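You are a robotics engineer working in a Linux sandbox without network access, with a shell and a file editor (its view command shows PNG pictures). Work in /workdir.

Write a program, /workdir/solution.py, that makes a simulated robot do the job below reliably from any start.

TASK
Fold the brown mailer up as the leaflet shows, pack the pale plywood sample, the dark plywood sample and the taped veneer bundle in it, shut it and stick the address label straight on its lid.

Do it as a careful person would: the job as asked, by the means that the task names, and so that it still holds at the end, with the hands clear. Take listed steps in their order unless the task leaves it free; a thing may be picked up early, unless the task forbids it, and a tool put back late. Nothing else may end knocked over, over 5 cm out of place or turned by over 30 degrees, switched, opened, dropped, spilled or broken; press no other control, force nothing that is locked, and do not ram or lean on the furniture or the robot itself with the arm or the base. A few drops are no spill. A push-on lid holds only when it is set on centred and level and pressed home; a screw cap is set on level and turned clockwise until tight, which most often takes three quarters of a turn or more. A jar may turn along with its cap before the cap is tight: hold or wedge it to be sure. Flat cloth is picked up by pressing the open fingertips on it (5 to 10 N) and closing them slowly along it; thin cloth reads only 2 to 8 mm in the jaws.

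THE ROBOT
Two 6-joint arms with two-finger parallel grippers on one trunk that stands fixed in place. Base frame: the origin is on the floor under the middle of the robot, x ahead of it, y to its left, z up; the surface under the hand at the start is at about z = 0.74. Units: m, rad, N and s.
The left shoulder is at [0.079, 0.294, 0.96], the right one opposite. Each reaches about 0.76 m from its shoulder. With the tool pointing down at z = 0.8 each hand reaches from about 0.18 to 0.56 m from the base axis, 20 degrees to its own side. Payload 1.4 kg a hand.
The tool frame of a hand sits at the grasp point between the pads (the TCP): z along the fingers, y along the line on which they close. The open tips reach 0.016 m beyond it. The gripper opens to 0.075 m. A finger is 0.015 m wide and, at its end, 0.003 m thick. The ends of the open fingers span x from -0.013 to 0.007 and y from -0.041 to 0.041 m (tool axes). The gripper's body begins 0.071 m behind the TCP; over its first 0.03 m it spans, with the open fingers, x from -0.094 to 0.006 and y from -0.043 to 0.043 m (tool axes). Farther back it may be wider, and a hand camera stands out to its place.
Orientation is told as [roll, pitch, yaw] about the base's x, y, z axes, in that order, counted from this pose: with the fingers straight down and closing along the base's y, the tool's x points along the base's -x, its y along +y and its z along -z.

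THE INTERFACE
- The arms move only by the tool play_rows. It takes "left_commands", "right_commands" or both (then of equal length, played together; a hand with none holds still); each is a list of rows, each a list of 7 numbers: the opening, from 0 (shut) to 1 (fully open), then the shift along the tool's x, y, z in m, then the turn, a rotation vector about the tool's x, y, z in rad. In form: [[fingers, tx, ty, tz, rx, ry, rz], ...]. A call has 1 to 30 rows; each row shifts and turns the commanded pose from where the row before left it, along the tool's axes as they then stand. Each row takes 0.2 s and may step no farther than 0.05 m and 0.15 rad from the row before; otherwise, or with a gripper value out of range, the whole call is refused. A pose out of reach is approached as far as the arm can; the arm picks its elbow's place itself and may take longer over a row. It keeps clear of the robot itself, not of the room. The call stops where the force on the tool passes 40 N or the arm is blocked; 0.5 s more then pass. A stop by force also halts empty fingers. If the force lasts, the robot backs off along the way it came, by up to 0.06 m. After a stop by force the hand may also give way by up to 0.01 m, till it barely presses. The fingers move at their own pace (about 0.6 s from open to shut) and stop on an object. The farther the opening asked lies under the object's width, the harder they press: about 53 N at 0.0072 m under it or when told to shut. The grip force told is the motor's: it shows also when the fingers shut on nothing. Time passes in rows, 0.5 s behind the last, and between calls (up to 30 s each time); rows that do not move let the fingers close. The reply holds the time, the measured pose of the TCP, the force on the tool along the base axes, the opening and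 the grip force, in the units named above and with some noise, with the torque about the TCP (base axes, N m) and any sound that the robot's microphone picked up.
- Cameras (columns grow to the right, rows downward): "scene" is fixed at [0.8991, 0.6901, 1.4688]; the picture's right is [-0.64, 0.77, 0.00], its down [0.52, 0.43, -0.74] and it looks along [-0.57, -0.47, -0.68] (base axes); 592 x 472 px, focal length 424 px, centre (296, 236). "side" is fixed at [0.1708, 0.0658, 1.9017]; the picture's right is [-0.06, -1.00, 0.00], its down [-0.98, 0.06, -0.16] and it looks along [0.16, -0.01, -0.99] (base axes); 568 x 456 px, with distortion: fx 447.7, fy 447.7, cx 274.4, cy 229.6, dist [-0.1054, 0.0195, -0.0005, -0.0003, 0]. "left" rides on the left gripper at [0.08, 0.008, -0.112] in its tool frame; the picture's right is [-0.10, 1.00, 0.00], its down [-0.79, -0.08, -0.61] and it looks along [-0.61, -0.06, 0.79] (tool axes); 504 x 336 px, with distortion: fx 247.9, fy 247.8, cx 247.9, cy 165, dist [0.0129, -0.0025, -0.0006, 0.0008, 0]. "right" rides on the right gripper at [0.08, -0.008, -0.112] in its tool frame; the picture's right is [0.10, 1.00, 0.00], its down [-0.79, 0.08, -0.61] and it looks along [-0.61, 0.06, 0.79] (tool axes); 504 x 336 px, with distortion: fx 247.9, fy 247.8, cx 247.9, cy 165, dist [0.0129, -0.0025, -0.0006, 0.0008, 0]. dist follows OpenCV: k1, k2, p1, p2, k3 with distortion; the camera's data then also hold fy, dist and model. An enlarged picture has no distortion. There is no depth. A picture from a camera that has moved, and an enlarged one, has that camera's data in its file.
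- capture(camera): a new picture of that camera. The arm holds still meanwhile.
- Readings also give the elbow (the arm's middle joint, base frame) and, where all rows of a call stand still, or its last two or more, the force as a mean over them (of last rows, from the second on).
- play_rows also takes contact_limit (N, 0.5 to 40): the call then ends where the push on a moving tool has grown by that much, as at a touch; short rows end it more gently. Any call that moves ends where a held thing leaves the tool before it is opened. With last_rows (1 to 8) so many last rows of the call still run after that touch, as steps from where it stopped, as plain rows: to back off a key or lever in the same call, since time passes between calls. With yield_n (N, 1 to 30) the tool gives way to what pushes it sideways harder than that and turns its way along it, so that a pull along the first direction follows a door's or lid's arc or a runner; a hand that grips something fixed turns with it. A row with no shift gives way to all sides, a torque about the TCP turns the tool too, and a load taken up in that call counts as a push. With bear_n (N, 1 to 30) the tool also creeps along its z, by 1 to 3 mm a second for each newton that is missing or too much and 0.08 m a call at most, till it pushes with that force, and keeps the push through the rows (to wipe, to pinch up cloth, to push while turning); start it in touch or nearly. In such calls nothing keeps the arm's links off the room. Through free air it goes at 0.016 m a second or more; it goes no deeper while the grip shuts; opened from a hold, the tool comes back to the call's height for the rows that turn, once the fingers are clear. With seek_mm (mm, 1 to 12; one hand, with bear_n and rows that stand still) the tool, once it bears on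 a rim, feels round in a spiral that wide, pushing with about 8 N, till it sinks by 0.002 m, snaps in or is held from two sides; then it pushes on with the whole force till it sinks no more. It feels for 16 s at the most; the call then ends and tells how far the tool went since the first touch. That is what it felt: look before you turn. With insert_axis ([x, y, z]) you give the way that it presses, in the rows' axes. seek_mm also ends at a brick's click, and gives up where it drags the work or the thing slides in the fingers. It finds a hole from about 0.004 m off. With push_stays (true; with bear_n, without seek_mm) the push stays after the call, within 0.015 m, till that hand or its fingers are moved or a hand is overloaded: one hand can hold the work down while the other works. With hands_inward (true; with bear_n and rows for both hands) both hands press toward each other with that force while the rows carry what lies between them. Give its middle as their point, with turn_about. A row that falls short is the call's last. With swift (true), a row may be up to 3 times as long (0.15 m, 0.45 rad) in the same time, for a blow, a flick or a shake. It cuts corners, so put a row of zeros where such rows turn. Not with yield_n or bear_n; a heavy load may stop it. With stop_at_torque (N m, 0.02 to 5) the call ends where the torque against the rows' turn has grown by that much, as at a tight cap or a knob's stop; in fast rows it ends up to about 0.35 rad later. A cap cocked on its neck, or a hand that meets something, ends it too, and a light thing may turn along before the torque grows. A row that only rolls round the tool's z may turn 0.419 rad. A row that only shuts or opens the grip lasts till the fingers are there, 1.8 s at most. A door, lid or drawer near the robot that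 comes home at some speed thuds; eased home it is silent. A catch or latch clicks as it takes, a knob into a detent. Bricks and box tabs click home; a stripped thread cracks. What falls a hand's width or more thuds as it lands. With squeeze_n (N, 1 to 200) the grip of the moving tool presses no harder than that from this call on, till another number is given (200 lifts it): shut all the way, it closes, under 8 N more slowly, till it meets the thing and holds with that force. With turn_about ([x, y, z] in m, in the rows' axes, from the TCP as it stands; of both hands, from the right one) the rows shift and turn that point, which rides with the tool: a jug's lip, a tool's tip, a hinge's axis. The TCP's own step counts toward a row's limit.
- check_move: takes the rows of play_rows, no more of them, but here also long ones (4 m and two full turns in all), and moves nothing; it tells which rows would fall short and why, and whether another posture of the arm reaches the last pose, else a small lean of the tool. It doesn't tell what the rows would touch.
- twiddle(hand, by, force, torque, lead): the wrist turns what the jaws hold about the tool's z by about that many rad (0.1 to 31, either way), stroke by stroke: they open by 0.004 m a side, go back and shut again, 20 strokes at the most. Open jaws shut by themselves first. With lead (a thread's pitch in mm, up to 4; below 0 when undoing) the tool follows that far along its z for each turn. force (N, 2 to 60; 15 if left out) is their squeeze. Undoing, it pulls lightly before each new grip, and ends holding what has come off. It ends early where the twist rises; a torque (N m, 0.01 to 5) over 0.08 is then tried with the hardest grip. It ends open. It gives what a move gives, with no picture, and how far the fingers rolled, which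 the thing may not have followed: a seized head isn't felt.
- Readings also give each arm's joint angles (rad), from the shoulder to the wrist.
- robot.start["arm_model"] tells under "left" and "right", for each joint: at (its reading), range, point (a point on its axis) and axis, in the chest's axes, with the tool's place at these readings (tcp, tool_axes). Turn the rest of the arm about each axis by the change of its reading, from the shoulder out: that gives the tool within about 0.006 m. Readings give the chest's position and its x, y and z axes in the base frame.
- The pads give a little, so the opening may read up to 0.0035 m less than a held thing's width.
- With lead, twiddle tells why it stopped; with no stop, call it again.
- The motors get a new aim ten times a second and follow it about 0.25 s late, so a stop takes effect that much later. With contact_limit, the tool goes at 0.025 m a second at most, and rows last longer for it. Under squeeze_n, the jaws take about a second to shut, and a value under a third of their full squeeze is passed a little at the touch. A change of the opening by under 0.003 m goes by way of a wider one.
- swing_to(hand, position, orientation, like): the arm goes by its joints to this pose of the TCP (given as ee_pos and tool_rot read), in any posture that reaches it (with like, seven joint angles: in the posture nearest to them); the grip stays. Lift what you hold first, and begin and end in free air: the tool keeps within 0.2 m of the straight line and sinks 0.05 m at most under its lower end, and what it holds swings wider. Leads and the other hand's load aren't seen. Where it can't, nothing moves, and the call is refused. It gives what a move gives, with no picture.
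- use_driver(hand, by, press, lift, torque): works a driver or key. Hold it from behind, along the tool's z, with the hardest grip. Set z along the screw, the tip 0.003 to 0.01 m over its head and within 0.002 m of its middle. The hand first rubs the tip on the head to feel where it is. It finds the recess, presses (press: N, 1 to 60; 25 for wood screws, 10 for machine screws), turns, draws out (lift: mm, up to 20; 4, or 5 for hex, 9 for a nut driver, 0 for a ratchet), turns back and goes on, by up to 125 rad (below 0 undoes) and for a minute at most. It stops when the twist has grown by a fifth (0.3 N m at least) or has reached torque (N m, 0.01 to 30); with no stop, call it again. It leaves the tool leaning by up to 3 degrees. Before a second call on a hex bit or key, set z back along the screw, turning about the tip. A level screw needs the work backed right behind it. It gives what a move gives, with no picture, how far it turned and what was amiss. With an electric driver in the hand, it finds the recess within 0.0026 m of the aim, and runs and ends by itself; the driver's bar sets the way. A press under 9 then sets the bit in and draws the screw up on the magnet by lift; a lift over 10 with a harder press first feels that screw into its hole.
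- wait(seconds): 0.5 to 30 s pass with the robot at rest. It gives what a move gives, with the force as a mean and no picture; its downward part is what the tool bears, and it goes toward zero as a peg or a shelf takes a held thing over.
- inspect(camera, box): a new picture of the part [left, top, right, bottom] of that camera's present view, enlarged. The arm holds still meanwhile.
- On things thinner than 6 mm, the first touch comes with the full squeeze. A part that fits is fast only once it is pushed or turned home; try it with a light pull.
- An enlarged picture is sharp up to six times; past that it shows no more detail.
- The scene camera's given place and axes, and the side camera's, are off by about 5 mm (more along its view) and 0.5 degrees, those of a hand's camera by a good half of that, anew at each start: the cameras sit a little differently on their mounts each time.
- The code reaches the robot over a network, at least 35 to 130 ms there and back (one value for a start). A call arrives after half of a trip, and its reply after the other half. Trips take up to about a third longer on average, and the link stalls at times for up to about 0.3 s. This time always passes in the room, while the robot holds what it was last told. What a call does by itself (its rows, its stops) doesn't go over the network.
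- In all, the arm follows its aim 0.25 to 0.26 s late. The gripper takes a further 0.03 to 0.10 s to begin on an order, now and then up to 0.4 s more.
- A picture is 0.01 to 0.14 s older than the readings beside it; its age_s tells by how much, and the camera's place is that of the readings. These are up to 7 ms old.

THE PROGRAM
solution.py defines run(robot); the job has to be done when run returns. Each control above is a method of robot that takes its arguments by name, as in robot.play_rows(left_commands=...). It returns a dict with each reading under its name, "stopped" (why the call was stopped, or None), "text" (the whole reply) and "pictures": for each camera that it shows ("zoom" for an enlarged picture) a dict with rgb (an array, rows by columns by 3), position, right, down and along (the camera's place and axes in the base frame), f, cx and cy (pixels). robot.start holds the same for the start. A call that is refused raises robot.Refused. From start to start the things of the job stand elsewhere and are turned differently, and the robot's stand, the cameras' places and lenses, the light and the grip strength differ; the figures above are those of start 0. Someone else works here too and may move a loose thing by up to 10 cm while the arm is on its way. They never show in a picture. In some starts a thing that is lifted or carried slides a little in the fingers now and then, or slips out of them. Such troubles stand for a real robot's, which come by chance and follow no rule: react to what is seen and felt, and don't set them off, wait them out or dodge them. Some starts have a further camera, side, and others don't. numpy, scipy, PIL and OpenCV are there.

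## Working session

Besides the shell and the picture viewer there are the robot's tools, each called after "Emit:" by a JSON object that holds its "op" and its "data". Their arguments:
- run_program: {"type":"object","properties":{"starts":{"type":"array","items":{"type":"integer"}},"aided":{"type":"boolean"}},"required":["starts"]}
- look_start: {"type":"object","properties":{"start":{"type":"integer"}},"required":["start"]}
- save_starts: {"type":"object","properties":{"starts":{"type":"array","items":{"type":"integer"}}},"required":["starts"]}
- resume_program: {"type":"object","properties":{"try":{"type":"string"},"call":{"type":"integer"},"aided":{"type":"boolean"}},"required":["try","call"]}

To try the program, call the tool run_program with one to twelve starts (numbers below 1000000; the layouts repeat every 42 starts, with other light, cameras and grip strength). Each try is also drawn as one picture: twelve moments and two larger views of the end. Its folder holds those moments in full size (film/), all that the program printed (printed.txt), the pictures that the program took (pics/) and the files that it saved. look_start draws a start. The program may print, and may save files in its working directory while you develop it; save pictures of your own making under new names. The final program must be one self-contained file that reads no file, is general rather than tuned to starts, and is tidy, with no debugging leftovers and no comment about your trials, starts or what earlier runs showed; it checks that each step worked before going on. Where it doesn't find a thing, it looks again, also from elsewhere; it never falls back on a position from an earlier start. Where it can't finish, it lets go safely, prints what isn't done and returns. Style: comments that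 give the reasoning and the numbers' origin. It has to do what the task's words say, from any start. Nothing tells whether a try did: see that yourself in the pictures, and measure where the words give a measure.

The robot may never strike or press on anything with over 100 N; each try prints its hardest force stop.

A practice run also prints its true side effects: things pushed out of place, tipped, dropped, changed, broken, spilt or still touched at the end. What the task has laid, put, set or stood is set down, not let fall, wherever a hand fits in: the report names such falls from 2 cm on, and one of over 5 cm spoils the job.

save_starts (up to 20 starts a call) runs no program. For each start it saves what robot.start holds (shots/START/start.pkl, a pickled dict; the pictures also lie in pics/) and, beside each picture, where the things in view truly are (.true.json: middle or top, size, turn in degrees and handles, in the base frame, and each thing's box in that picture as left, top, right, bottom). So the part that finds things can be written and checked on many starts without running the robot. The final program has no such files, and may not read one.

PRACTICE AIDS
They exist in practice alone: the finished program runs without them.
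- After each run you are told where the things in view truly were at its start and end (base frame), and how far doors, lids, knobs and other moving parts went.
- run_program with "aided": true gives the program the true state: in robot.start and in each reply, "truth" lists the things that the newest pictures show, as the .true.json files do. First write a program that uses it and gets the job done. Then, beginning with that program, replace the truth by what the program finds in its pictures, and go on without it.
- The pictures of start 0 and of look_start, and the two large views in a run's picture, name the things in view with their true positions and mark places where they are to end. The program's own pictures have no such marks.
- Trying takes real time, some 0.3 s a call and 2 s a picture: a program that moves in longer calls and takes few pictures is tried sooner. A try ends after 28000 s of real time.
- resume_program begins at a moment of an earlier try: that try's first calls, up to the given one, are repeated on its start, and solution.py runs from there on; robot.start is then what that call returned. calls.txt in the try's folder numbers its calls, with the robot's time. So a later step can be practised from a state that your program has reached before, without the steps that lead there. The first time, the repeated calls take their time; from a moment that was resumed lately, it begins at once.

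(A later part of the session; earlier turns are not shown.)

```bash
cd /workdir; tools/brief.sh 071; tail -n 3 /tmp/sweep/*.txt | grep -E "==>|END|FAIL|Error|RETRY" | paste -sd' ' | sed 's/==> /\n/g' | cut -c1-160
```

```text
== 071_start270
 cal10/10 cal10/10 [472,66,-137]  | WALL: fw=2 fw32 | WALL: fw=3 fw84 lfe-7 rfe-7 | EARS: rbe=0 rbe87 | EARS: lbe=inf Tt carry [434,30,-113]  lbe=3 [431,24,-114] lbe90
WALL: rbe=4 bw45 | EARS: lfe=0 lfe87 | EARS: rfe=1 rfe84 | SIDES: low=1 [427,16,-115] low27 | SIDES: row=inf carry [427,36,-103]  row=2 [424,44,-102] row26
IN: low=2 !click bw83 low0 | IN: row=3 !slip !click row0 | SAMPL: sec=0 Ts  | SAMPL: thi=0 Tt Tt  | SAMPL: fir=6 Tf [421,101,-92]  | WINGS: llw=1 llw100 | WINGS: rlw=1 rlw99 | FLAP: tf=1 tf47 | LID: l=4 l95 tf80 | LABEL: lab=0  END None [1, 1, 1, 1, 1, 1, 1, 1, 1, 1, 1, 1, 1, 1, 1, 1, 1, 1, 1] 78
== 071_start290
 cal10/10 cal10/10 [400,-116,-22]  | WALL: fw=inf Tf Tt Ts !slip RETRY stopped Ts haul RETRY ear slips 
WALL: fw=inf haul [332,-72,-76]  haul [429,-167,-103] bw11 fw10 l-12 llw-16 rbe50 rlw34 row54 tf12 q0.59 fw0 q0.64 fw10 llw0 rfe40 tf0 q0.6 fw0 rbe40 row69 q0.6 RETRY the mailer is not recognised llw-14 tf13 q0.56  q0.65 llw0 tf0 q0.6  q0.6 FAIL the mailer is not recognised
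== 071_start291
 cal10/10 cal10/10 [467,-12,-127]  | WALL: fw=1 fw32 | WALL: fw=4 fw85 lfe-10 rfe-9 | EARS: rbe=1 rbe82 | EARS: lbe=inf carry [431,-9,-109]  lbe=2 lbe89
WALL: rbe=5 bw45 | EARS: lfe=0 lfe86 | EARS: rfe=1 rfe84 | SIDES: low=0 [423,-17,-111] low27 | SIDES: row=1 [424,-5,-110] row24 | IN: low=2 !click bw83 low0 | IN: row=inf carry [426,34,-106]  row=2 !slip !slip !click row0
SAMPL: fir=0 Tf  | SAMPL: sec=0 Ts  | SAMPL: thi=0 Tt  | WINGS: rlw=2 rlw101 | WINGS: llw=1 llw99 | FLAP: tf=4 tf48 | LID: l=3 ! stopped in row 1 (right hand): the arm was blocked (ha ! stopped in row 10 (right hand): the arm was blocked (h RETRY stopped [417,51,-109] l31 tf61
LID: RETRY no hand can slide the mailer  | LID: RETRY no hand can slide the mailer  | LID: RETRY no hand can slide the mailer  FAIL shut the lid [1, 1, 1, 1, 1, 1, 1, 1, 1, 1, 1, 1, 1, 1, 1, 1, 1, 
== 071_start292
 cal10/10 cal10/10 [331,84,-78]  | WALL: fw=17 Tt Ts haul [436,116,-109]  fw=0 fw31
WALL: fw=7 fw83 | EARS: rbe=3 rbe85 | EARS: lbe=8 carry [416,120,-97]  lbe=2 [413,114,-97] lbe85
WALL: rbe=12 bw42 | EARS: lfe=0 lfe84 | EARS: rfe=1 rfe84 | SIDES: low=0 [406,105,-98] low27 | SIDES: row=inf Tf Tt Tt carry [385,244,-74]  row=0 [374,251,-74] row25
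IN: low=inf carry [411,73,-109]  low=2 !click bw83 low0
IN: row=inf carry [429,192,-74]  row=7 carry [429,231,-73]  row=3 !click [422,229,-73] row0
SAMPL: fir=0 Tf  | SAMPL: thi=0 Tt  | SAMPL: sec=4 Ts  | WINGS: llw=1 llw97 | WINGS: rlw=1 rlw98 | FLAP: tf=inf carry [418,29,-72]  tf=3 tf50 | LID: l=3 !slip !slip [413,35,-73] l99 tf80 | LABEL: lab=0  END None [1, 1, 1, 1, 1, 1, 1, 1, 1, 1, 1, 1, 1, 1, 1, 1, 1, 1, 1] 100
== 071_start293
 cal10/10 cal10/10 [459,-28,-89]  | WALL: fw=7 Tf Tt haul [447,-59,-77]  fw=2 fw32
WALL: fw=7 fw85 lfe-7 rfe-8 | EARS: lbe=0 [444,-66,-78] lbe87 | EARS: rbe=10 Ts carry [423,-6,-108]  rbe=0 rbe88
WALL: rbe=6 bw45 rbe81 | EARS: lfe=0 lfe87 | EARS: rfe=1 rfe80 | SIDES: row=0 [418,8,-108] row25 | SIDES: low=0 [416,1,-108] low27 | IN: low=2 !click bw83 low0 | IN: row=inf carry [433,36,-110]  row=4 !click row0
SAMPL: fir=0 Tf  | SAMPL: sec=0 Ts  | SAMPL: thi=0 Tt  | WINGS: rlw=2 rlw104 | WINGS: llw=3 llw102 | FLAP: tf=4 tf48 | LID: l=3 [399,29,-107] l26 tf62 | LID: l=3 [463,3,-98] l38 | LID: l=4 [527,-10,-97] l46 | LID: l=inf RETRY the arms find no way  FAIL shut the lid [1, 1, 1, 1, 1, 1, 1, 1, 1, 1, 1, 1, 1, 1, 1, 1, 1, 
== 071_start319
 cal9/12 cal9/10 [279,231,-39]  q0.8  q0.81 lfe-24 q0.83
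WALL: fw=inf haul [360,192,-122] lfe0 fw=5 [349,159,-120] fw24
WALL: fw=15 haul [367,237,-133]  fw=10 fw84 rfe-8
EARS: rbe=0 lfe-8 rbe89 | EARS: lbe=inf Tt Tt haul [282,179,-103]  haul [320,77,-74]  lbe=0 lbe84
WALL: lbe=inf carry [338,155,-51]  lbe=25 [330,143,-49] bw20 tilt20
WALL: lbe=inf RETRY the arms find no way  | WALL: lbe=inf RETRY the arms find no way  | WALL: lbe=inf RETRY the arms find no way  FAIL raise the back wall [1, 1, 1, 1, 4] 423
== 071_start320
 cal10/10 cal10/10 [304,-36,-75]  | WALL: fw=inf Ts Ts haul [339,-14,-94]  fw=4 fw25
WALL: fw=inf Tt haul [352,88,-135]  fw=5 fw84 lfe-7 rfe-7
EARS: rbe=3  | EARS: rbe=4 [349,98,-134]  | EARS: rbe=3  | EARS: rbe=3  FAIL fold the back ears [1, 1, 4] 61
== 071_start322
 cal9/10 cal10/10 [445,193,-93]  | WALL: fw=3 fw26 | WALL: fw=17 haul [401,135,-74]  fw=11 fw84 | EARS: lbe=0 lbe83 | EARS: rbe=3 rbe89 | WALL: lbe=13 Tt carry [421,136,-62]  lbe=5 bw46
EARS: rfe=1 rfe88 | EARS: lfe=1 lfe83 | SIDES: low=inf carry [418,153,-73]  low=1 [419,142,-74] low25
SIDES: row=3 row28 | IN: row=9 carry [414,146,-104]  low=5 !click bw83 low0
IN: row=inf carry [430,66,-104]  row=2 !click row0
SAMPL: sec=0 Ts  | SAMPL: fir=0 Tf  | SAMPL: thi=0 Tt  | WINGS: llw=1 llw95 | WINGS: rlw=1 rlw104 | FLAP: tf=5 tf49 | LID: l=3 ! stopped in row 1 (right hand): the arm was blocked (ha ! stopped in row 8 (right hand): the arm was blocked (ha RETRY stopped [410,83,-106] l24 tf67
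LID: RETRY no hand can slide the mailer  | LID: RETRY no hand can slide the mailer  | LID: RETRY no hand can slide the mailer  FAIL shut the lid [1, 1, 1, 1, 1, 1, 1, 1, 1, 1, 1, 1, 1, 1, 1, 1, 1, 
== 071_start323
 cal10/10 cal10/10 [260,92,-110]  | WALL: fw=inf Tt Tf haul !slip RETRY ear slips 
WALL: fw=inf haul [392,76,-117]  fw=11 RETRY a sample lies out of reach 
WALL: RETRY a sample lies out of reach  | WALL: RETRY a sample lies out of reach  FAIL crease the front wall [4] 112
== 071_start325
 cal10/10 cal10/10 [430,-105,30]  | WALL: fw=5 fw30 | WALL: fw=9 fw87 lfe-14 rfe-13 | EARS: rbe=5 Tt RETRY the sample is not between the jaws Tt haul [330,-22,-78]  carry [387,-6,-108]  lbe=1 [385,-12,-109] liw14 lwt14
EARS: lbe=4 Ts carry [385,29,-103]  lbe=2 lbe85 lwt21
EARS: rbe=3 rbe86 | WALL: rbe=9 bw42 liw0 | EARS: lfe=1 lfe83 lwt30 | EARS: rfe=2 rfe80 | SIDES: low=0  | SIDES: low=0  | SIDES: low=0  | SIDES: low=0  FAIL raise the sides [1, 1, 2, 1, 1, 1, 1, 4] 57
== 071_start327
 cal10/10 cal10/10 [452,-8,-110]  | WALL: fw=1 fw31 | WALL: fw=6 fw83 | EARS: rbe=0 rbe85 | EARS: lbe=3 lbe89 | WALL: rbe=7 bw46 rfe-7 | EARS: lfe=0 lfe86 | EARS: rfe=0 rfe86 | SIDES: row=0 [447,6,-110] row25 | SIDES: low=0 low27 | IN: low=2 !click bw84 low0 | IN: row=3 !slip !click row0 | SAMPL: fir=0 Tf  | SAMPL: thi=1 Tt Tt Tt Tt !slip RETRY stopped Tt 
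SAMPL: sec=2 Ts  | WINGS: rlw=3 [420,25,-129] fw90 rlw13 | WINGS: rlw=3 rlw92 | WINGS: llw=11 carry [434,9,-105]  llw=2 llw101
FLAP: tf=4 tf51 | LID: l=3 ! stopped in row 4 (right hand): the arm was blocked; th ! stopped in row 14 (right hand): the arm was blocked; t RETRY stopped [439,23,-108] l30 tf61
LID: RETRY no hand can slide the mailer  | LID: RETRY no hand can slide the mailer  | LID: RETRY no hand can slide the mailer  FAIL shut the lid [1, 1, 1, 1, 1, 1, 1, 1, 1, 1, 1, 1, 1, 1, 2, 1, 1, 
== 071_start328
 cal10/10 cal10/10 [363,-39,-83]  | WALL: fw=6 Tt haul [446,35,-107]  fw=1 !FORCE RETRY ear slips 
WALL: fw=4 !slip fw30 | WALL: fw=6 fw83 | EARS: lbe=3 lbe88 | EARS: rbe=14 carry [423,75,-109]  rbe=2 rbe86
WALL: rbe=9 bw45 | EARS: lfe=0 lfe83 | EARS: rfe=1 rfe83 | SIDES: low=1 [411,74,-108] low26 | SIDES: row=7 Ts carry [427,115,-109]  row=0 [422,128,-108] row24
IN: low=19 carry [419,52,-108]  low=2 !click bw83 low0
IN: row=inf carry [454,52,-109]  row=5 !click row0
SAMPL: sec=0 Ts  | SAMPL: thi=0 Tt  | SAMPL: fir=2 Tf  | WINGS: rlw=3 rlw104 | WINGS: llw=3 llw103 | FLAP: tf=0 tf45 | LID: l=4 [450,49,-107] l99 tf80 | LABEL: lab=0 !FORCE  END None [2, 1, 1, 1, 1, 1, 1, 1, 1, 1, 1, 1, 1, 1, 1, 1, 1, 1, 1] 92

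/tmp/sweep/0.txt <== END None [1, 1, 1, 1, 1, 1, 1, 1, 1, 1, 1, 1, 1, 1, 1, 1, 1, 1, 1] 40 
/tmp/sweep/1.txt <== END None [1, 1, 1, 1, 1, 1, 1, 1, 1, 1, 1, 1, 1, 1, 1, 1, 1, 1, 1] 30 
/tmp/sweep/10.txt <== END None [1, 1, 1, 1, 1, 1, 1, 1, 1, 1, 1, 1, 1, 1, 1, 1, 1, 1, 1] 47 
/tmp/sweep/11.txt <== END None [1, 1, 1, 1, 1, 1, 1, 1, 1, 1, 1, 1, 1, 1, 1, 1, 1, 1, 1] 42 
/tmp/sweep/12.txt <== END None [1, 1, 1, 1, 1, 1, 1, 1, 1, 1, 1, 1, 1, 1, 1, 1, 1, 1, 1] 26 
/tmp/sweep/13.txt <== END None [1, 1, 1, 1, 1, 1, 1, 1, 1, 1, 1, 1, 1, 1, 1, 1, 1, 1, 1] 48 
/tmp/sweep/14.txt <== END None [1, 1, 1, 1, 1, 1, 1, 1, 1, 1, 1, 1, 1, 1, 1, 1, 1, 1, 1] 24 
/tmp/sweep/15.txt <== END None [1, 1, 1, 1, 1, 1, 1, 1, 1, 1, 1, 1, 1, 1, 1, 1, 1, 1, 1] 43 
/tmp/sweep/16.txt <== END None [1, 1, 1, 1, 1, 1, 1, 1, 1, 1, 1, 1, 1, 1, 1, 1, 1, 1, 1] 89 
/tmp/sweep/17.txt <== END None [1, 1, 1, 1, 1, 1, 1, 1, 1, 1, 1, 1, 1, 1, 1, 1, 1, 1, 1] 31 
/tmp/sweep/18.txt <== END None [1, 1, 1, 1, 1, 1, 1, 1, 1, 1, 1, 1, 1, 1, 1, 1, 1, 1, 1] 29 
/tmp/sweep/19.txt <== END None [1, 1, 1, 1, 1, 1, 1, 1, 1, 1, 1, 1, 1, 2, 1, 1, 1, 1, 1] 63 
/tmp/sweep/2.txt <== END None [1, 1, 1, 1, 1, 1, 1, 1, 1, 1, 1, 1, 1, 1, 1, 1, 1, 1, 1] 56 
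/tmp/sweep/20.txt <== END None [1, 1, 1, 1, 1, 1, 1, 1, 1, 1, 1, 1, 1, 1, 1, 1, 1, 1, 1] 70 
/tmp/sweep/21.txt <== END None [1, 1, 1, 1, 1, 1, 1, 1, 1, 1, 1, 1, 1, 1, 1, 1, 1, 1, 1] 27 
/tmp/sweep/22.txt <== END None [1, 1, 1, 1, 1, 1, 1, 1, 1, 1, 1, 1, 1, 1, 1, 1, 1, 1, 1] 40 
/tmp/sweep/23.txt <== END None [1, 1, 1, 1, 1, 1, 1, 1, 1, 1, 1, 1, 1, 1, 1, 1, 1, 1, 1] 34 
/tmp/sweep/24.txt <== END None [1, 1, 1, 1, 1, 1, 1, 1, 1, 1, 1, 1, 1, 1, 1, 1, 1, 1, 1] 29 
/tmp/sweep/25.txt <== RETRY the arms find no way FAIL ['STEP fold the back ears 249.3\n'] 
/tmp/sweep/26.txt <== RETRY the arms find no way FAIL ['STEP raise the back wall 358.9\n'] 
/tmp/sweep/27.txt <== END None [1, 1, 1, 1, 1, 1, 1, 1, 1, 1, 1, 1, 1, 1, 1, 1, 1, 1, 1] 37 
/tmp/sweep/28.txt <== END None [1, 1, 1, 1, 1, 1, 1, 1, 1, 1, 1, 1, 1, 1, 1, 1, 1, 1, 1] 50 
/tmp/sweep/29.txt <== RETRY the arms find no way FAIL ['STEP shut the lid 957.8\n'] 
/tmp/sweep/3.txt <== END None [1, 1, 1, 1, 1, 1, 1, 1, 1, 1, 1, 1, 1, 1, 1, 1, 1, 1, 1] 31 
/tmp/sweep/30.txt <== END None [1, 1, 1, 1, 1, 1, 1, 1, 1, 1, 1, 1, 1, 1, 1, 1, 1, 1, 1] 43 
/tmp/sweep/31.txt <== END None [1, 1, 1, 1, 1, 1, 1, 1, 1, 1, 1, 1, 1, 1, 1, 1, 1, 1, 1] 63 
/tmp/sweep/32.txt <== END None [1, 1, 1, 1, 1, 1, 1, 1, 1, 1, 1, 1, 1, 1, 1, 1, 1, 1, 1] 36 
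/tmp/sweep/33.txt <== END None [1, 1, 1, 1, 1, 1, 1, 1, 1, 1, 1, 1, 1, 1, 1, 1, 1, 1, 1] 33 
/tmp/sweep/34.txt <== END None [1, 1, 1, 1, 1, 1, 1, 1, 1, 1, 1, 1, 1, 1, 1, 1, 1, 1, 1] 53 
/tmp/sweep/35.txt <== END None [1, 1, 1, 1, 1, 1, 1, 1, 1, 1, 1, 1, 1, 1, 1, 1, 1, 1, 1] 36 
/tmp/sweep/36.txt <== END None [1, 1, 1, 1, 1, 1, 1, 1, 1, 1, 1, 1, 1, 1, 1, 1, 1, 1, 1] 46 
/tmp/sweep/37.txt <== END None [1, 1, 1, 1, 1, 1, 1, 1, 1, 1, 1, 1, 1, 1, 1, 1, 1, 1, 1] 59 
/tmp/sweep/38.txt <== END None [1, 1, 1, 1, 1, 1, 1, 1, 1, 1, 1, 1, 1, 1, 1, 1, 1, 1, 1] 55 
/tmp/sweep/39.txt <== END None [1, 1, 1, 1, 1, 1, 1, 1, 1, 1, 1, 1, 1, 1, 1, 1, 1, 1, 1] 32 
/tmp/sweep/4.txt <== END None [1, 1, 1, 1, 1, 1, 1, 1, 1, 1, 1, 1, 1, 1, 1, 1, 1, 1, 1] 62 
/tmp/sweep/40.txt <== END None [1, 1, 1, 1, 1, 1, 1, 1, 1, 1, 1, 1, 1, 1, 1, 1, 1, 1, 1] 43 
/tmp/sweep/41.txt <== END None [1, 1, 1, 1, 1, 1, 1, 1, 1, 1, 1, 1, 1, 1, 1, 1, 1, 1, 1] 33 
/tmp/sweep/5.txt <== END None [1, 1, 1, 1, 1, 1, 1, 1, 1, 1, 1, 1, 1, 1, 1, 1, 1, 1, 1] 29 
/tmp/sweep/6.txt <== END None [1, 1, 1, 1, 1, 1, 1, 1, 1, 1, 1, 1, 1, 1, 1, 1, 1, 1, 1] 35 
/tmp/sweep/7.txt <== END None [1, 1, 1, 1, 1, 1, 1, 1, 1, 1, 1, 1, 1, 1, 1, 1, 1, 1, 1] 36 
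/tmp/sweep/8.txt <== END None [1, 1, 1, 1, 1, 1, 1, 1, 1, 1, 1, 1, 1, 1, 1, 1, 1, 1, 1] 44 
/tmp/sweep/9.txt <== END None [1, 1, 1, 1, 1, 1, 1, 1, 1, 1, 1, 1, 1, 1, 1, 1, 1, 1, 1] 57
```

```bash
cd /workdir; cat src/end.py
```

```text
def clasp(n,way,ang,o=0,back=0,F=(0,0,0)):
    """the jaws across panel n: their tips at its point, pointing along d in its plane"""
    at,d,cam=way; R,t=fold(ang)[n]; z=R@d; u=cam*R[:,2]; return G(R@[*at,1.5]+t-back*z,np.c_[np.cross(u,z),u,z],o,F)
def wing_pushes(b,n,goal=160):
    """the finger takes the wing low down, where it has little leverage on the lid's crease"""
    s=1 if n[0]=='r' else -1; r=b.ang[n]; out=[]; drawn=lambda u:{'l':b.ang['l']+(11 if u>0 else 7)*u,'bw':b.ang['bw']+max(0,u)*(91-b.ang['bw'])/2}
    for x,y in((137,180),):
        H=Hinge(b.ang,n,s*x,y); clear=lambda e:Stage(H.at(e[n],H.r+30,28)+25*Z,e)
        out.append(Push(b,n,lambda th:(s*x,y),r,goal,[clear(b.ang),Contact(n,s*x,y,b.ang,16)],lambda e:[clear(e)],along=lambda th:drawn(np.cos(rad(th))*min(1,(th-r)/20))))
    return out
def tuck_ways():
    return [(((s*x,y),[-s*np.sin(rad(lean)),-np.cos(rad(lean)),0],cam),(lean/90)**2) for lean,x,y in((0,0,260),(10,20,260),(20,25,261),(30,30,262),(40,36,263),(50,42,264),(60,48,266)) for s in(1,-1) for cam in(1,-1)]
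def twist_stages(b,n,ways,path):
    ways,like=zip(*ways); angs=[b.ang]
    for k in path:
        a,e=angs[-1],bent(angs[-1],**k); m=int(max(abs(e[j]-a[j]) for j in k)/25)+1
        angs+=[{j:a[j]+(e[j]-a[j])*i/m for j in a} for i in range(1,m+1)]
    stage=lambda ang,*k:Posed([clasp(n,w,ang,*k) for w in ways],ang,{n:90},A(like)/6)
    return [stage(b.ang,28,62),stage(b.ang,28)]+[stage(a,3) for a in angs[1:]]+[stage(angs[-1],18),stage(angs[-1],18,62)]
def plan_twist(b,n,ways,path,near=None):
    stages=twist_stages(b,n,ways,path)
    if near: return team(b,stages,near)
    best=(np.inf,)
    for h in NAME:
        options=choices(b,h,stages); cost,goals=chain(options) if options else(np.inf,0)
        if cost<best[0]: best=cost,h,None,stages,goals
    return best
def twist(b,n,ways,paths,near=None,press=0,dwell=14):
    """grips panel n and turns it about its creases; the first of the paths that the arm can follow is taken"""
    for path in paths:
        plan=plan_twist(b,n,ways,path,near)
        if len(plan)>1: break
    yield plan[0]
    cost,h,g,stages,goals=plan; log('plan twist',n,round(cost,1),NAME[h],path,goals[1].p,goals[1].R[:,2],goals[1].R[:,0],g and g.p); alone(b,h); travel(b,h,goals[0],28)
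    if g: hold(b,-h,g)
    b.go({h:goals[1]},v=12,tag='at'); b.grip(h,0,hold=3,squeeze_n=45); b.show('held')
    for i in range(2,len(goals)-2):
        before,now,after=(s.ang for s in stages[i-1:i+2]); b.go({h:goals[i].but(g=0,F=-press*fold(now)['l'][0][:,1])},v=10,w=.08,tag='twist')
        if any(before[k]<now[k]>after[k] for k in now): pause(b,dwell); b.show('top')
    b.go({h:goals[-3].but(g=0)}); b.go({h:goals[-2]},hold=2,squeeze_n=200,tag='open'); b.go({h:goals[-1]},v=15,tag='off')
    if g: unhold(b,-h)
    b.ang=stages[-1].ang
def near_middle(P): return norm(P[:,:2],axis=1)/50
def bearing(l,closing,inward):
    """the force that shuts the lid, and as much toward its hinge as the table's friction takes: this keeps the fold between the jaws"""
    F=.72*moment('l',l,0)/95*closing; return F+inward*min(5,(.38*(2-F[2])-F[1])/max(inward[1]+.38*inward[2],.1))
WEDGE=42
def close_stages(b,rB=83):
    """the open jaws straddle the lid's front edge, one tip on the lid and one on the tuck flap"""
    ways=[(x,lean,cam,more) for x in(0,35,-35) for lean in(0,15,-15,30,-30,40,-40) for cam in(1,-1) for more in(0,8)]; like=A([(lean/30)**2+abs(x)/50+more/16 for x,lean,_,more in ways]); stages=[]
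    touch={'l':70,'tf':70}; rest=min(b.ang['tf'],55)
    def add(th,phi,r,t,back=0,wider=0,press=0):
        ang=bent(b.ang,l=th,tf=phi,fw=90,bw=np.interp(th-b.ang['l'],[0,25],[b.ang['bw'],85])); T=fold(ang); goals=[]; nl=T['l'][0][:,2]; nt=T['tf'][0][:,2]
        for x,lean,cam,more in ways:
            R=rot(X,t+more)@rot(Y,lean)@frame(-Z,cam*X); u=R[:,1]*np.sign(R[1,1]); clear=abs(np.sin(rad(lean)))*5
            if press: p=on(ang,'l',x,124.3+r,-clear); o=wider; F=press*nl
            else:
                B=on(ang,'tf',x,244.2+r,-clear); e=T['tf'][0][:,1]; o=(on(ang,'l',0,200,-clear)-B)@nl/(u@nl)
                if wider: F=nt*.68*moment('tf',phi,rest)/r; o=min(75,o+wider)
                else: F=bearing(th,nl,-T['l'][0][:,1]); B=B+e*(o-WEDGE)*(u@nl)/(e@nl); o=WEDGE
                p=B+o*u
            goals.append(G(p-back*R[:,2],R,o,F*(not back),TIP+(R.T@u)*o/2))
        stages.append(Posed(goals,ang,touch,like/10))
    th,phi=b.ang['l'],rest; lean=lambda l:max(0,l-25,th-8); add(th,phi,34,lean(0),40,24); add(th,phi,34,lean(0),8,24)
    for l,f,r,wider in((8,65,47.5,15),(12,85,50,12),(12,112,43,9),(22,116,42,0),(35,117,42,0),(46,117,42,0),(57,117,42,0),(67,117,42,0),(72,112,42,0)):
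        if f>phi: l=max(l,th+l*(.7 if wider else .5))+.35*(50-rest)*(wider>0); add(l,f,r,lean(l),0,wider)
    for l,r,t,o in((72,rB+4,30,WEDGE),(72,rB+3,15,52),(74,rB,15,75),(78,rB-3,15,75),(83,rB-5,15,75),(89,rB-5,15,75)): add(l,90,r,t,0,o,4)
    add(90,90,rB-5,5,45,75,1)
    return stages
def solo_plan(b,stages):
    best=(np.inf,)
    for h in NAME:
        options=choices(b,h,stages); cost,goals=chain(options) if options else(np.inf,0)
        if cost<best[0]: best=cost,h,None,stages,goals
    return best
def close(b):
    plan=solo_plan(b,close_stages(b)); yield plan[0]
    cost,h,_,stages,goals=plan; log('plan close',round(cost,1),NAME[h],goals[4].p,goals[4].R[:,2],[round(g.g) for g in goals]); alone(b,h); travel(b,h,goals[0],goals[0].g); b.go({h:goals[1]},v=12,tag='at'); dF=0*Z
    for i,(s,e) in enumerate(zip(stages[2:],goals[2:-1])):
        inward=-fold(s.ang)['l'][0][:,1]*(s.ang['tf']>110); a=b.arm[h]
        if a.g==WEDGE and a.opening>WEDGE+3 and not inward.any(): b.grip(h,a.opening+4); e=e.but(g=max(e.g,a.g))
        for k in range(1 if s.ang['l']<70 else 3):
            b.go({h:e.but(F=e.F+dF)},v=7,w=.07,tag=f'close{i}'); new=dF+(.3 if s.ang['l']<70 else .6)*b.need(h); new+=inward*(np.clip(new@inward,0,1)-new@inward); change=norm(new-dF); dF=new*min(1,5/(norm(new)+1e-6))
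            if change<.35: break
    b.go({h:e.but(p=b.at(h,e.pt),F=-12*Z)},tag='press'); pause(b,15); b.show('pressed'); b.go({h:e.but(p=b.at(h,e.pt),F=0*Z)}); b.go({h:goals[-1]},v=10,tag='off'); b.ang=bent(b.ang,l=180-b.ang['bw'],tf=90)
def close_to_feeder(blocks):
    """the obstacles for a hand that takes the label: not the label, and the feeder without its margin"""
    f=copy.copy(blocks['feeder']); f.half=A([60,59,38],np.float32); return {n:f if n=='feeder' else k for n,k in blocks.items() if n!='label'}
LABEL_AT=A([20,8,65.]); SLOPES=(5,15,25,35,45,52)
def plan_lay(b,holds,like=0):
    """holds: the tool's axes in those of the label, and the middle of the label's far edge from the finger tips. That edge touches the lid first, and the hand
    comes down round it; the left hand will then pin the label. Gives the cost, the hold, the way down and the pin"""
    ways=[]; touch={'l':20}
    for R,(u,L,_) in holds:
        for slope in SLOPES: ways.append([G(LABEL_AT+[-u,LABEL[1]-L*np.cos(a),L*np.sin(a)+up],rot(X,-slope)@R) for a,up in[(rad(slope),35)]+[(a,0) for a in rad(np.linspace(slope,3.5,5))]])
    like=(np.zeros((len(holds),1))+A(like).reshape(-1,1)+((A(SLOPES)-25)/18)**2).ravel(); c=cheapest(b,RIGHT,[[w[0],w[-1],w[-1].by(0,-45,40)] for w in ways],like,[touch]*3)
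    p=np.tile(LABEL_AT+[0,22,3],(len(LEAN),1)); _,B,pins=rate(b,LEFT,p,LEAN,40,b.ang,touch); pins+=3*np.abs(LEAN[:,1,1])+4*(1+LEAN[:,2,2]); best=np.inf,
    for k in np.argsort(c)[:16]:
        if c[k]>=best[0]: break
        put=ways[k][-1]; total=c[k]+pins+crowd(np.min([apart(B,e) for e in rate(b,RIGHT,put.p-[[0,0,0],[0,40,-4]],A([put.R]*2),0,b.ang,touch)[1]],0)-10)
        if total.min()<best[0]: best=total.min(),k//len(SLOPES),ways[k],G(p[0],LEAN[total.argmin()],40)
    return best
def plan_label(b):
    """the right hand takes the label by its free end. The jaws bend it straight across its length, and peel it off in that line, so nothing twists it"""
    b=copy.copy(b); b.blocks=close_to_feeder(b.blocks); L=HELD+LABEL[1]; ways=[]; like=[]; slopes=(*SLOPES,60,68); grips=[(az,rot(Z,az)@aim(90,90,roll)) for az in range(-50,51,10) for roll in(90,-90)]
    for az,R in grips:
        for slope in slopes:
            g=G([0,-HELD,LABEL_Z-TABLE],rot(X,-slope)@R,max(28,slope-22)); a=rad(max(slope,25)); peel=L*A([0,1-np.cos(a),np.sin(a)])
            ways.append([b.into(e,b.things['label']) for e in(g.by(*-35*(R if slope<60 else g.R)[:,2]),g,g.by(*.4*peel,g=0),g.by(*peel+35*Z,g=0))]); like.append(((slope-25)/18)**2+(az/28)**2)
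    c=cheapest(b,RIGHT,ways,like,[{'feeder':20}]*4).reshape(len(grips),-1); cost,*rest=plan_lay(b,[(R,L*Y) for _,R in grips],c.min(1))
    return(cost,ways[rest[0]*len(slopes)+c[rest[0]].argmin()],*rest[1:]) if rest else(cost,)
def smooth(b):
    """the parted finger tips press the label on, from its middle toward its ends"""
    Rs=[R for R in LEAN if R[2,2]<-.8 and abs(R[0,1])>.9]; rows=(0,-18,-38,18,38); stage=lambda d,up:Posed([G(LABEL_AT+[0,d,up],R,44) for R in Rs],b.ang,{'l':20},A([6*(1+R[2,2])+20*abs(R[2,1]) for R in Rs]))
    cost,h,*rest=*solo_plan(b,[stage(0,41.5),stage(-38,2.5),stage(38,2.5)]),None
    if not h: raise Short('no hand can press the label on')
    g=rest[2][0].by(0,0,-40); log('plan smooth',cost,NAME[h],g.R[:,2]); alone(b,h); travel(b,h,g.by(0,0,40),44)
    for d in rows: b.go({h:[g.by(0,d,10),g.by(0,d,1),g.by(0,d,0,F=-10*Z)]},v=10,hold=1,tag='dab'); b.go({h:[g.by(0,d,1),g.by(0,d,10)]})
    b.go({h:g.by(0,0,45)})
BOTH_WAYS=np.r_[np.eye(3),-np.eye(3)]
def held_label(b,slope):
    """how the label hangs in the right hand, as plan_lay takes it; slope is how it should hang"""
    g=G(b.c+b.M@b.at(RIGHT),b.M@rot(X,-slope)); middle=g.p+HELD*g.R[:,1]; cams=list(b.fixed)
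    try: gaze(b,LEFT,middle,300,60); cams.append('left')
    except Short: pass
    x,share=fit_sheet([snap(b,c,middle+80*BOTH_WAYS) for c in cams],g); log('SHEET',x,round(share,2))
    if share<.25: return None
    left,right=(sheet(g,x,A([[-33,45,0],[33,45,0.]]))-g.p)@b.M; far=(left+right)/2; Q=frame(np.cross(right-left,far),right-left)
    return Q.T@b.axes(RIGHT),far@Q
def label_on(b,pose,z,far):
    """the label's pose and the share of its outline that is seen, at height z near this pose"""
    views=list(gazes(b,[pose[:2]],far,z))+[snap(b,c,[*pose[:2],z]+80*BOTH_WAYS) for c in b.fixed]
    return fit_block(views,A(pose),LABEL,z,is_paper,lambda c:~is_paper(c),paling)
def fetch_label(b):
    """peels the label off its feeder"""
    gaze(b,RIGHT,A([*b.things['label'][:2],LABEL_Z]),230); v=[snap(b,'right')]; p,score=find_label(v); p,share=fit_label(v,p); log('LABEL',p,score,share)
    if share<.4 or norm((p-b.things['label'])[:2])>150: raise Short('the label is not on its feeder')
    note_label(b,p); plan=plan_label(b)
    if len(plan)==1: raise Short('no hand can bring the label to the lid')
    cost,(pre,take,*peel),way,pin=plan; log('plan label',round(cost,1),take.R[:,2],way[0].R[:,2],pin.R[:,2]); b.blocks=close_to_feeder(b.blocks); alone(b,RIGHT)
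    travel(b,RIGHT,pre,pre.g); b.go({RIGHT:take},v=10,tag='at'); b.grip(RIGHT,0,hold=4,squeeze_n=20); b.show('held'); b.label=way,pin; b.go({RIGHT:peel},v=6,tag='peel')
def lay_label(b):
    """lays the held label on the lid; the left hand pins it there while the right lets go"""
    h=RIGHT; way,pin=b.label; alone(b,h); travel(b,h,way[0],load=40)
    for _ in range(2):
        b.exact(h,way[0],1.5,v=15,tag='hover'); hang=held_label(b,deg(np.arccos(abs(way[0].R[2,1])))); better=plan_lay(b,[hang]) if hang else()
        if len(better)<2: break
        *_,new,pin=better; turn=deg(norm(logm(way[0].R.T@new[0].R))); way=new; log('plan lay',round(better[0],1),round(turn),way[-1].p); b.go({h:way[0].by(0,0,10)},v=15)
        if turn<6: break
    b.exact(h,way[0].by(0,0,-25),1.5,v=10); b.label=None; b.laid=True; b.go({h:way[1:]},v=6,tag='arc'); put=way[-1]
    hold(b,-h,pin,10); b.grip(h,10,hold=3); b.go({h:[put.by(0,-24,1,g=10),put.by(0,-40,4,g=10)]},v=3,tag='off'); unhold(b,-h); alone(b,h); b.go({h:put.by(0,-45,40,g=40)},tag='off')
def stick(b):
    if not b.laid:
        if not b.label: fetch_label(b)
        lay_label(b)
    smooth(b); park(b); place=b.world(*LABEL_AT[:2],0); p,share=label_on(b,place,TABLE+LABEL_AT[2],260); log('ONLID',p-place,round(share,2)); b.laid=share>.3
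    if not b.laid: raise Short('the label is not on the lid')
    b.askew=abs(p[2]-place[2])
```

```bash
cd /workdir; for s in 291 327 293 328; do echo "=== $s"; awk '/^STEP shut/{c++} c==1' runs/071_start$s/log.txt | cut -c1-260 | head -48; done
```

```text
=== 291
STEP shut the lid 1016.6
cost l 3.2
plan close 3.2 right [  0.   69.5 166.5] [-0.6  0.  -0.8] [51, 51, 61, 66, 56, 42, 42, 42, 42, 42, 42, 42, 52, 75, 75, 75, 75, 75]
at 1025.1 R[5 109 216] d[0 -2 -1] F[-1 3 2] o51 box[6 -4 1]0/0 
close0 1026.8 R[2 79 202] d[2 -2 -4] F[-3 5 4] o61 l=12 tf=66
close1 1028.7 R[1 67 182] d[1 -3 -4] F[-2 2 2] o67 l=19 tf=83
close2 1030.0 R[4 74 159] d[6 6 -8] F[-3 0 4] o56 box[6 -4 2]0/1 l=6 tf=109
close3 1031.1 R[3 60 159] d[2 14 2] F[-2 4 5] o55 box[5 -5 1]0/0 l=8
close4 1032.5 R[2 42 156] d[2 18 9] F[-1 3 6] o55 box[5 -6 1]-1/0 l=18
close5 1033.6 R[2 25 150] d[2 15 13] F[0 1 8] o55 l=27
close6 1034.8 R[0 8 140] d[1 11 15] F[0 0 8] o55 box[4 -6 1]-1/0 bw=86 l=38
close7 1036.0 R[-1 -5 129] d[-1 8 17] F[2 -2 8] o55 box[4 -6 1]-2/0 l=49
close8 1036.9 R[-1 -11 123] d[-1 9 16] F[-1 3 7] o55 l=54
close8 1037.7 R[-1 -11 122] d[-1 9 15] F[-1 0 9] o55 box[4 -6 1]-1/0 
close8 1038.4 R[-2 -12 122] d[-2 8 15] F[2 0 9] o55 
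close9 1041.6 R[-7 -8 124] d[-6 5 22] F[4 -1 12] o62 box[-3 -6 2]-2/0 l=51 tf=76
close9 1042.4 R[-7 -5 126] d[-7 6 23] F[4 -2 12] o62 
close9 1043.2 R[-7 -5 126] d[-7 6 23] F[4 -3 12] o62 
close10 1044.5 R[-11 21 145] d[-11 32 43] F[5 -1 14] o57 box[-9 -7 3]-3/1 l=33 tf=87
close10 1045.4 R[-11 22 145] d[-11 32 43] F[6 0 16] o57 
close10 1046.1 R[-11 22 145] d[-11 32 43] F[5 -1 15] o57 
close11 1047.2 R[-11 8 121] d[-12 15 23] F[3 3 12] o75 box[-11 -11 1]-3/0 l=51 tf=71
   !! stopped in row 1 (right hand): the arm was blocked (hand on something outside); the commanded pose is now the measured one
anchor 1049.2 [0. 0. 0. 0. 0. 0.] [0. 0. 0. 0. 0. 0.] 
anchor 1050.0 [0. 0. 0. 0. 0. 0.] [-0.1  0.   0.  -0.1  0.3 -0.2] 
close11 1050.0 R[-17 -16 116] d[1 2 0] F[0 0 0] o75 l=41 tf=63
   q [ 47.  24. 116.  -9.  88. -36.]
   !! stopped in row 10 (right hand): the arm was blocked (hand on something outside); the commanded pose is now the measured one
anchor 1053.8 [0. 0. 0. 0. 0. 0.] [0. 0. 0. 0. 0. 0.] 
anchor 1054.5 [0. 0. 0. 0. 0. 0.] [-0.1 -0.1  0.  -0.2  0.4  0. ] 
close11 1054.5 R[-20 -18 117] d[0 2 2] F[-1 1 0] o75 box[-12 -13 1]-3/0 
   q [ 47.  24. 116.  -9.  88. -35.]
RETRY stopped
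   fit bw 160 [12.]
   fit l 20 [9.5]
   fit tf 59 [31.]
   fit rlw 2 [2.3]
ANG 1062.9 q0.93 [ 417.   51. -109.] fw=88 bw=84 l=31 tf=61 rlw=101 llw=98  err[5.5 3.6 0. ] llw-5
=== 327
STEP shut the lid 1108.0
cost l 3.2
plan close 3.2 right [  0.   70.3 167.1] [-0.6  0.  -0.8] [52, 52, 61, 66, 56, 42, 42, 42, 42, 42, 42, 42, 52, 75, 75, 75, 75, 75]
at 1116.1 R[6 107 218] d[1 -3 1] F[2 -3 -1] o53 box[-4 -5 1]-1/0 
close0 1117.7 R[2 81 203] d[2 -1 -2] F[2 1 1] o62 box[-4 -5 2]-1/0 l=10 tf=65
close1 1119.1 R[3 70 183] d[3 -1 -4] F[-2 3 3] o67 box[-4 -5 1]-1/0 l=17 tf=84
close2 1120.5 R[4 74 163] d[5 5 -5] F[-1 1 5] o56 box[-4 -5 2]-1/0 l=4 tf=110
close3 1121.9 R[3 61 162] d[2 15 6] F[-2 4 6] o55 box[-4 -5 1]-1/0 l=7
close4 1123.3 R[2 42 160] d[2 18 13] F[-1 2 6] o54 l=16
close5 1124.5 R[2 25 153] d[2 16 16] F[1 0 8] o54 l=26
close6 1125.7 R[1 8 143] d[1 11 18] F[3 -3 10] o55 l=38
close7 1126.9 R[-2 -4 131] d[-2 9 18] F[3 -1 10] o55 box[-7 -4 1]-1/0 l=49
close8 1127.8 R[-3 -11 124] d[-3 9 18] F[0 1 8] o55 l=55
close8 1128.6 R[-3 -12 123] d[-3 9 17] F[2 0 10] o55 
close8 1129.4 R[-3 -12 123] d[-3 8 17] F[1 1 9] o55 tf=108
close9 1132.0 R[-7 -4 124] d[-7 8 22] F[5 -3 11] o62 box[-14 -3 4]-2/2 tf=74
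close9 1132.8 R[-8 -4 125] d[-8 7 23] F[3 -1 10] o62 
close9 1133.6 R[-8 -3 125] d[-8 8 23] F[2 -3 10] o62 
   !! stopped in row 4 (right hand): the arm was blocked; the commanded pose is now the measured one
anchor 1136.8 [0. 0. 0. 0. 0. 0.] [0. 0. 0. 0. 0. 0.] 
anchor 1137.6 [0. 0. 0. 0. 0. 0.] [ 0.   0.   0.   0.  -0.1  0.4] 
close10 1137.6 R[-11 10 138] d[0 -1 0] F[0 0 1] o57 box[-17 -1 2]-4/0 l=30 tf=91
   q [ 42.  22. 114.  -5.  86. -45.]
   !! stopped in row 14 (right hand): the arm was blocked; the commanded pose is now the measured one
anchor 1142.3 [0. 0. 0. 0. 0. 0.] [0. 0. 0. 0. 0. 0.] 
anchor 1143.1 [0. 0. 0. 0. 0. 0.] [-0.1  0.   0.   0.   0.   0.1] 
close10 1143.1 R[-12 8 137] d[1 1 0] F[0 0 0] o57 box[-18 -2 2]-4/0 
   q [ 42.  22. 114.  -5.  86. -44.]
RETRY stopped
   fit bw 145 [11.9]
   fit l 39 [11.7]
   fit tf 6 [11.8]
   fit rlw 3 [12.2]
   fit llw 2 [-11.9]
   fit fw 3 [-2.3]
   fit llw 6 [11.1]
ANG 1151.2 q0.95 [ 439.   23. -108.] fw=87 bw=84 l=30 tf=61 rlw=93 llw=102  err[ 4.3 -4.6 -0.1] 
=== 293
STEP shut the lid 1137.5
cost l 3.6
plan close 3.2 right [  0.   69.7 166.5] [-0.6  0.  -0.8] [51, 51, 61, 66, 56, 42, 42, 42, 42, 42, 42, 42, 52, 75, 75, 75, 75, 75]
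at 1146.7 R[5 110 216] d[0 -2 -1] F[3 -2 -1] o51 box[-6 0 1]0/0 
close0 1148.5 R[1 81 204] d[1 -1 -2] F[-5 4 2] o61 l=13 tf=64
close1 1150.4 R[2 67 180] d[2 -3 -6] F[-2 2 2] o66 l=21 tf=82
close2 1151.5 R[5 70 158] d[6 3 -10] F[-1 -1 3] o56 box[-6 0 2]0/0 l=6 tf=108
close3 1152.7 R[5 61 157] d[3 14 1] F[-2 3 4] o54 box[-6 -1 1]0/0 tf=111
close4 1154.1 R[4 43 154] d[4 18 7] F[-1 4 7] o55 box[-6 -1 1]-1/0 l=18
close5 1155.2 R[3 27 149] d[3 18 12] F[-2 2 8] o55 l=26
close6 1156.4 R[1 9 140] d[2 12 14] F[0 1 7] o55 box[-7 -2 1]-1/0 l=38
close7 1157.7 R[1 -4 128] d[1 9 16] F[2 -3 10] o55 l=49
close8 1158.7 R[0 -10 122] d[0 11 16] F[-1 0 7] o55 l=54
close8 1159.4 R[0 -11 120] d[0 9 14] F[1 1 8] o55 
close8 1160.2 R[0 -11 120] d[0 9 14] F[2 0 11] o55 
close9 1162.9 R[-5 -7 125] d[-4 6 24] F[7 -1 12] o61 box[-12 -3 2]-1/0 l=49 tf=78
close9 1163.7 R[-5 -5 127] d[-5 7 24] F[4 -1 11] o61 box[-13 -3 2]-1/0 
close9 1164.5 R[-5 -4 127] d[-5 7 24] F[4 -2 11] o61 
close10 1166.3 R[-10 19 145] d[-10 29 42] F[5 0 14] o57 box[-18 -5 2]-3/0 l=32 tf=87
close10 1167.1 R[-10 18 145] d[-10 28 43] F[5 0 13] o57 box[-18 -5 1]-3/0 
close10 1167.9 R[-10 18 144] d[-10 28 42] F[3 1 14] o57 
close11 1169.4 R[-7 8 121] d[-8 14 22] F[5 1 11] o75 l=51 tf=67
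close11 1170.2 R[-7 6 120] d[-7 15 22] F[4 2 10] o75 
close11 1170.9 R[-7 7 121] d[-7 15 22] F[2 2 12] o75 
close12 1171.7 R[-8 6 120] d[-7 15 28] F[6 0 16] o75 box[-18 -5 2]-3/0 
close12 1172.4 R[-9 6 121] d[-8 15 29] F[6 -1 15] o75 box[-19 -6 2]-3/0 
close12 1173.2 R[-9 5 120] d[-8 14 28] F[5 -1 15] o75 
close13 1174.2 R[-11 9 119] d[-11 17 34] F[6 -2 16] o75 box[-22 -5 5]-3/3 l=55 tilt=3
close13 1175.0 R[-11 8 118] d[-11 17 33] F[6 -3 16] o75 
close13 1175.7 R[-11 9 119] d[-11 17 34] F[4 -3 15] o75 
close14 1176.7 R[-12 15 116] d[-13 23 39] F[4 0 15] o75 box[-24 -3 10]-4/8 l=61 tilt=8
close14 1177.5 R[-12 14 116] d[-12 24 39] F[6 -1 16] o75 
close14 1178.2 R[-13 15 116] d[-13 25 39] F[5 2 15] o75 box[-25 -4 11]-4/9 
press 1179.2 R[-12 15 125] d[1 3 10] F[2 -3 8] o75 box[-24 -3 2]-3/0 l=47 tilt=0
pressed 1194.7 L[-281 -181 299] d[-3 -1 -1] F[0 -1 -1] o75 R[-12 15 125] d[1 3 10] F[2 -3 8] o75 
off 1197.7 R[14 -2 131] d[-15 11 21] F[-2 1 4] o75 box[1 -31 1]-1/0 l=38
ANG 1203.8 q0.89 [ 399.   29. -107.] fw=88 bw=83 l=26 tf=62  err[-2.5 -6.  -0.4] l-12
=== 328
STEP shut the lid 1307.7
cost l 4.1
plan close 4.1 right [  0.   66.4 173. ] [-0.6  0.1 -0.8] [50, 50, 61, 66, 55, 42, 42, 42, 42, 42, 42, 42, 52, 75, 75, 75, 75, 75]
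at 1317.3 R[6 109 225] d[0 0 -1] F[1 0 0] o50 box[0 -6 1]0/0 
close0 1319.6 R[1 76 210] d[1 -2 -3] F[0 0 0] o61 l=13 tf=66
close1 1321.5 R[2 63 187] d[2 -3 -7] F[-2 1 4] o67 l=21 tf=86
close2 1322.8 R[2 71 171] d[3 6 -2] F[0 -1 7] o56 box[0 -6 2]0/1 l=14 tf=115
close3 1324.0 R[1 45 162] d[0 1 0] F[-1 1 6] o42 box[0 -4 1]0/0 l=23
close4 1326.0 R[2 23 148] d[2 1 -3] F[-3 1 5] o40 l=40
close5 1327.7 R[3 6 133] d[3 0 -8] F[-2 0 2] o42 l=53 tf=112
close6 1329.0 R[5 -6 117] d[5 1 -11] F[-1 -1 4] o42 box[3 -3 1]0/0 l=65
close7 1330.3 R[4 -16 104] d[4 1 -11] F[-1 0 3] o42 l=74 tf=110
close8 1331.4 R[8 -21 98] d[8 3 -10] F[0 -1 2] o42 box[5 -2 1]0/0 l=78 tf=106
close8 1332.2 R[8 -21 99] d[8 3 -9] F[-1 -1 1] o42 
close8 1333.2 R[8 -23 99] d[8 2 -9] F[3 -1 3] o42 
close9 1334.9 R[2 -19 94] d[3 -6 -8] F[1 -1 0] o42 box[3 1 1]0/0 l=81 tf=92
close9 1335.7 R[2 -16 95] d[2 -5 -8] F[-1 0 0] o42 
close9 1336.5 R[2 -15 95] d[2 -4 -7] F[0 0 0] o42 
close10 1338.5 R[3 -13 96] d[3 -3 -6] F[0 0 -1] o52 
close10 1339.4 R[1 -14 99] d[1 -4 -3] F[1 -1 0] o52 
close11 1340.4 R[0 -7 101] d[0 0 3] F[3 -1 0] o75 
close11 1341.4 R[1 -8 99] d[1 1 0] F[2 -1 1] o75 
close12 1342.2 R[1 -8 91] d[2 1 0] F[2 0 0] o75 
close13 1343.2 R[-3 -4 91] d[-3 5 6] F[1 0 1] o75 
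close13 1344.1 R[-3 -4 90] d[-3 4 6] F[0 0 1] o75 
close13 1344.9 R[-4 -4 91] d[-3 5 6] F[1 -1 2] o75 
close14 1345.9 R[-3 -4 84] d[-4 5 7] F[-1 0 2] o75 l=86 tf=90
close14 1346.8 R[-3 -3 84] d[-3 6 7] F[-2 0 3] o75 
close14 1347.6 R[0 -9 78] d[0 1 1] F[2 0 3] o75 l=91 tf=87
press 1348.6 R[7 -12 67] d[8 -2 -11] F[1 0 8] o75 box[5 0 1]1/0 l=98 tf=80
pressed 1364.2 L[-266 -169 300] d[-1 0 0] F[1 0 0] o75 R[7 -12 67] d[8 -2 -11] F[1 0 8] o75 
off 1367.1 R[30 -18 109] d[1 0 0] F[0 1 -2] o75 box[5 1 1]1/0 
   fit tf 10 [-39.8]
   fit bw 2 [-1.5]
   fit l 4 [-1.6]
   fit l 3 [-1.5]
   fit l 3 [-1.5]
ANG 1373.3 q0.92 [ 450.   49. -107.] fw=88 bw=83 l=99 tf=80  err[ 5.8 -2.8 -0.3] 
STEP stick the label 1373.3
cost label 0
LABEL [ 436.9 -330.8  -81.7] 1.5787368 0.6097560975461036
plan label 5.6 [-0.3  0.6 -0.7] [ 0.   0.9 -0.4] [-0.2  0.2 -1. ]
at 1387.2 R[382 71 74] d[0 -1 0] F[0 -1 1] o28 box[-1 -6 1]0/0 
held 1390.4 L[-274 -176 298] d[-2 -2 -2] F[0 -1 0] o75 R[382 75 81] d[0 4 6] F[2 -8 9] o5 
peel 1394.2 R[371 92 166] d[0 0 1] F[1 0 -1] 
anchor 1398.3 [-0.6 -1.4  1.9 -2.4 -0.9 -1.6] [-0.3 -1.   0.9 -0.8 -0.8 -0.8] 
hover 1399.1 R[21 -17 132] d[1 0 -1] F[3 0 0] 
SHEET [-0.6  2.5  0.1 -3.2 -0.1  0.5 10.2] 0.69
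```

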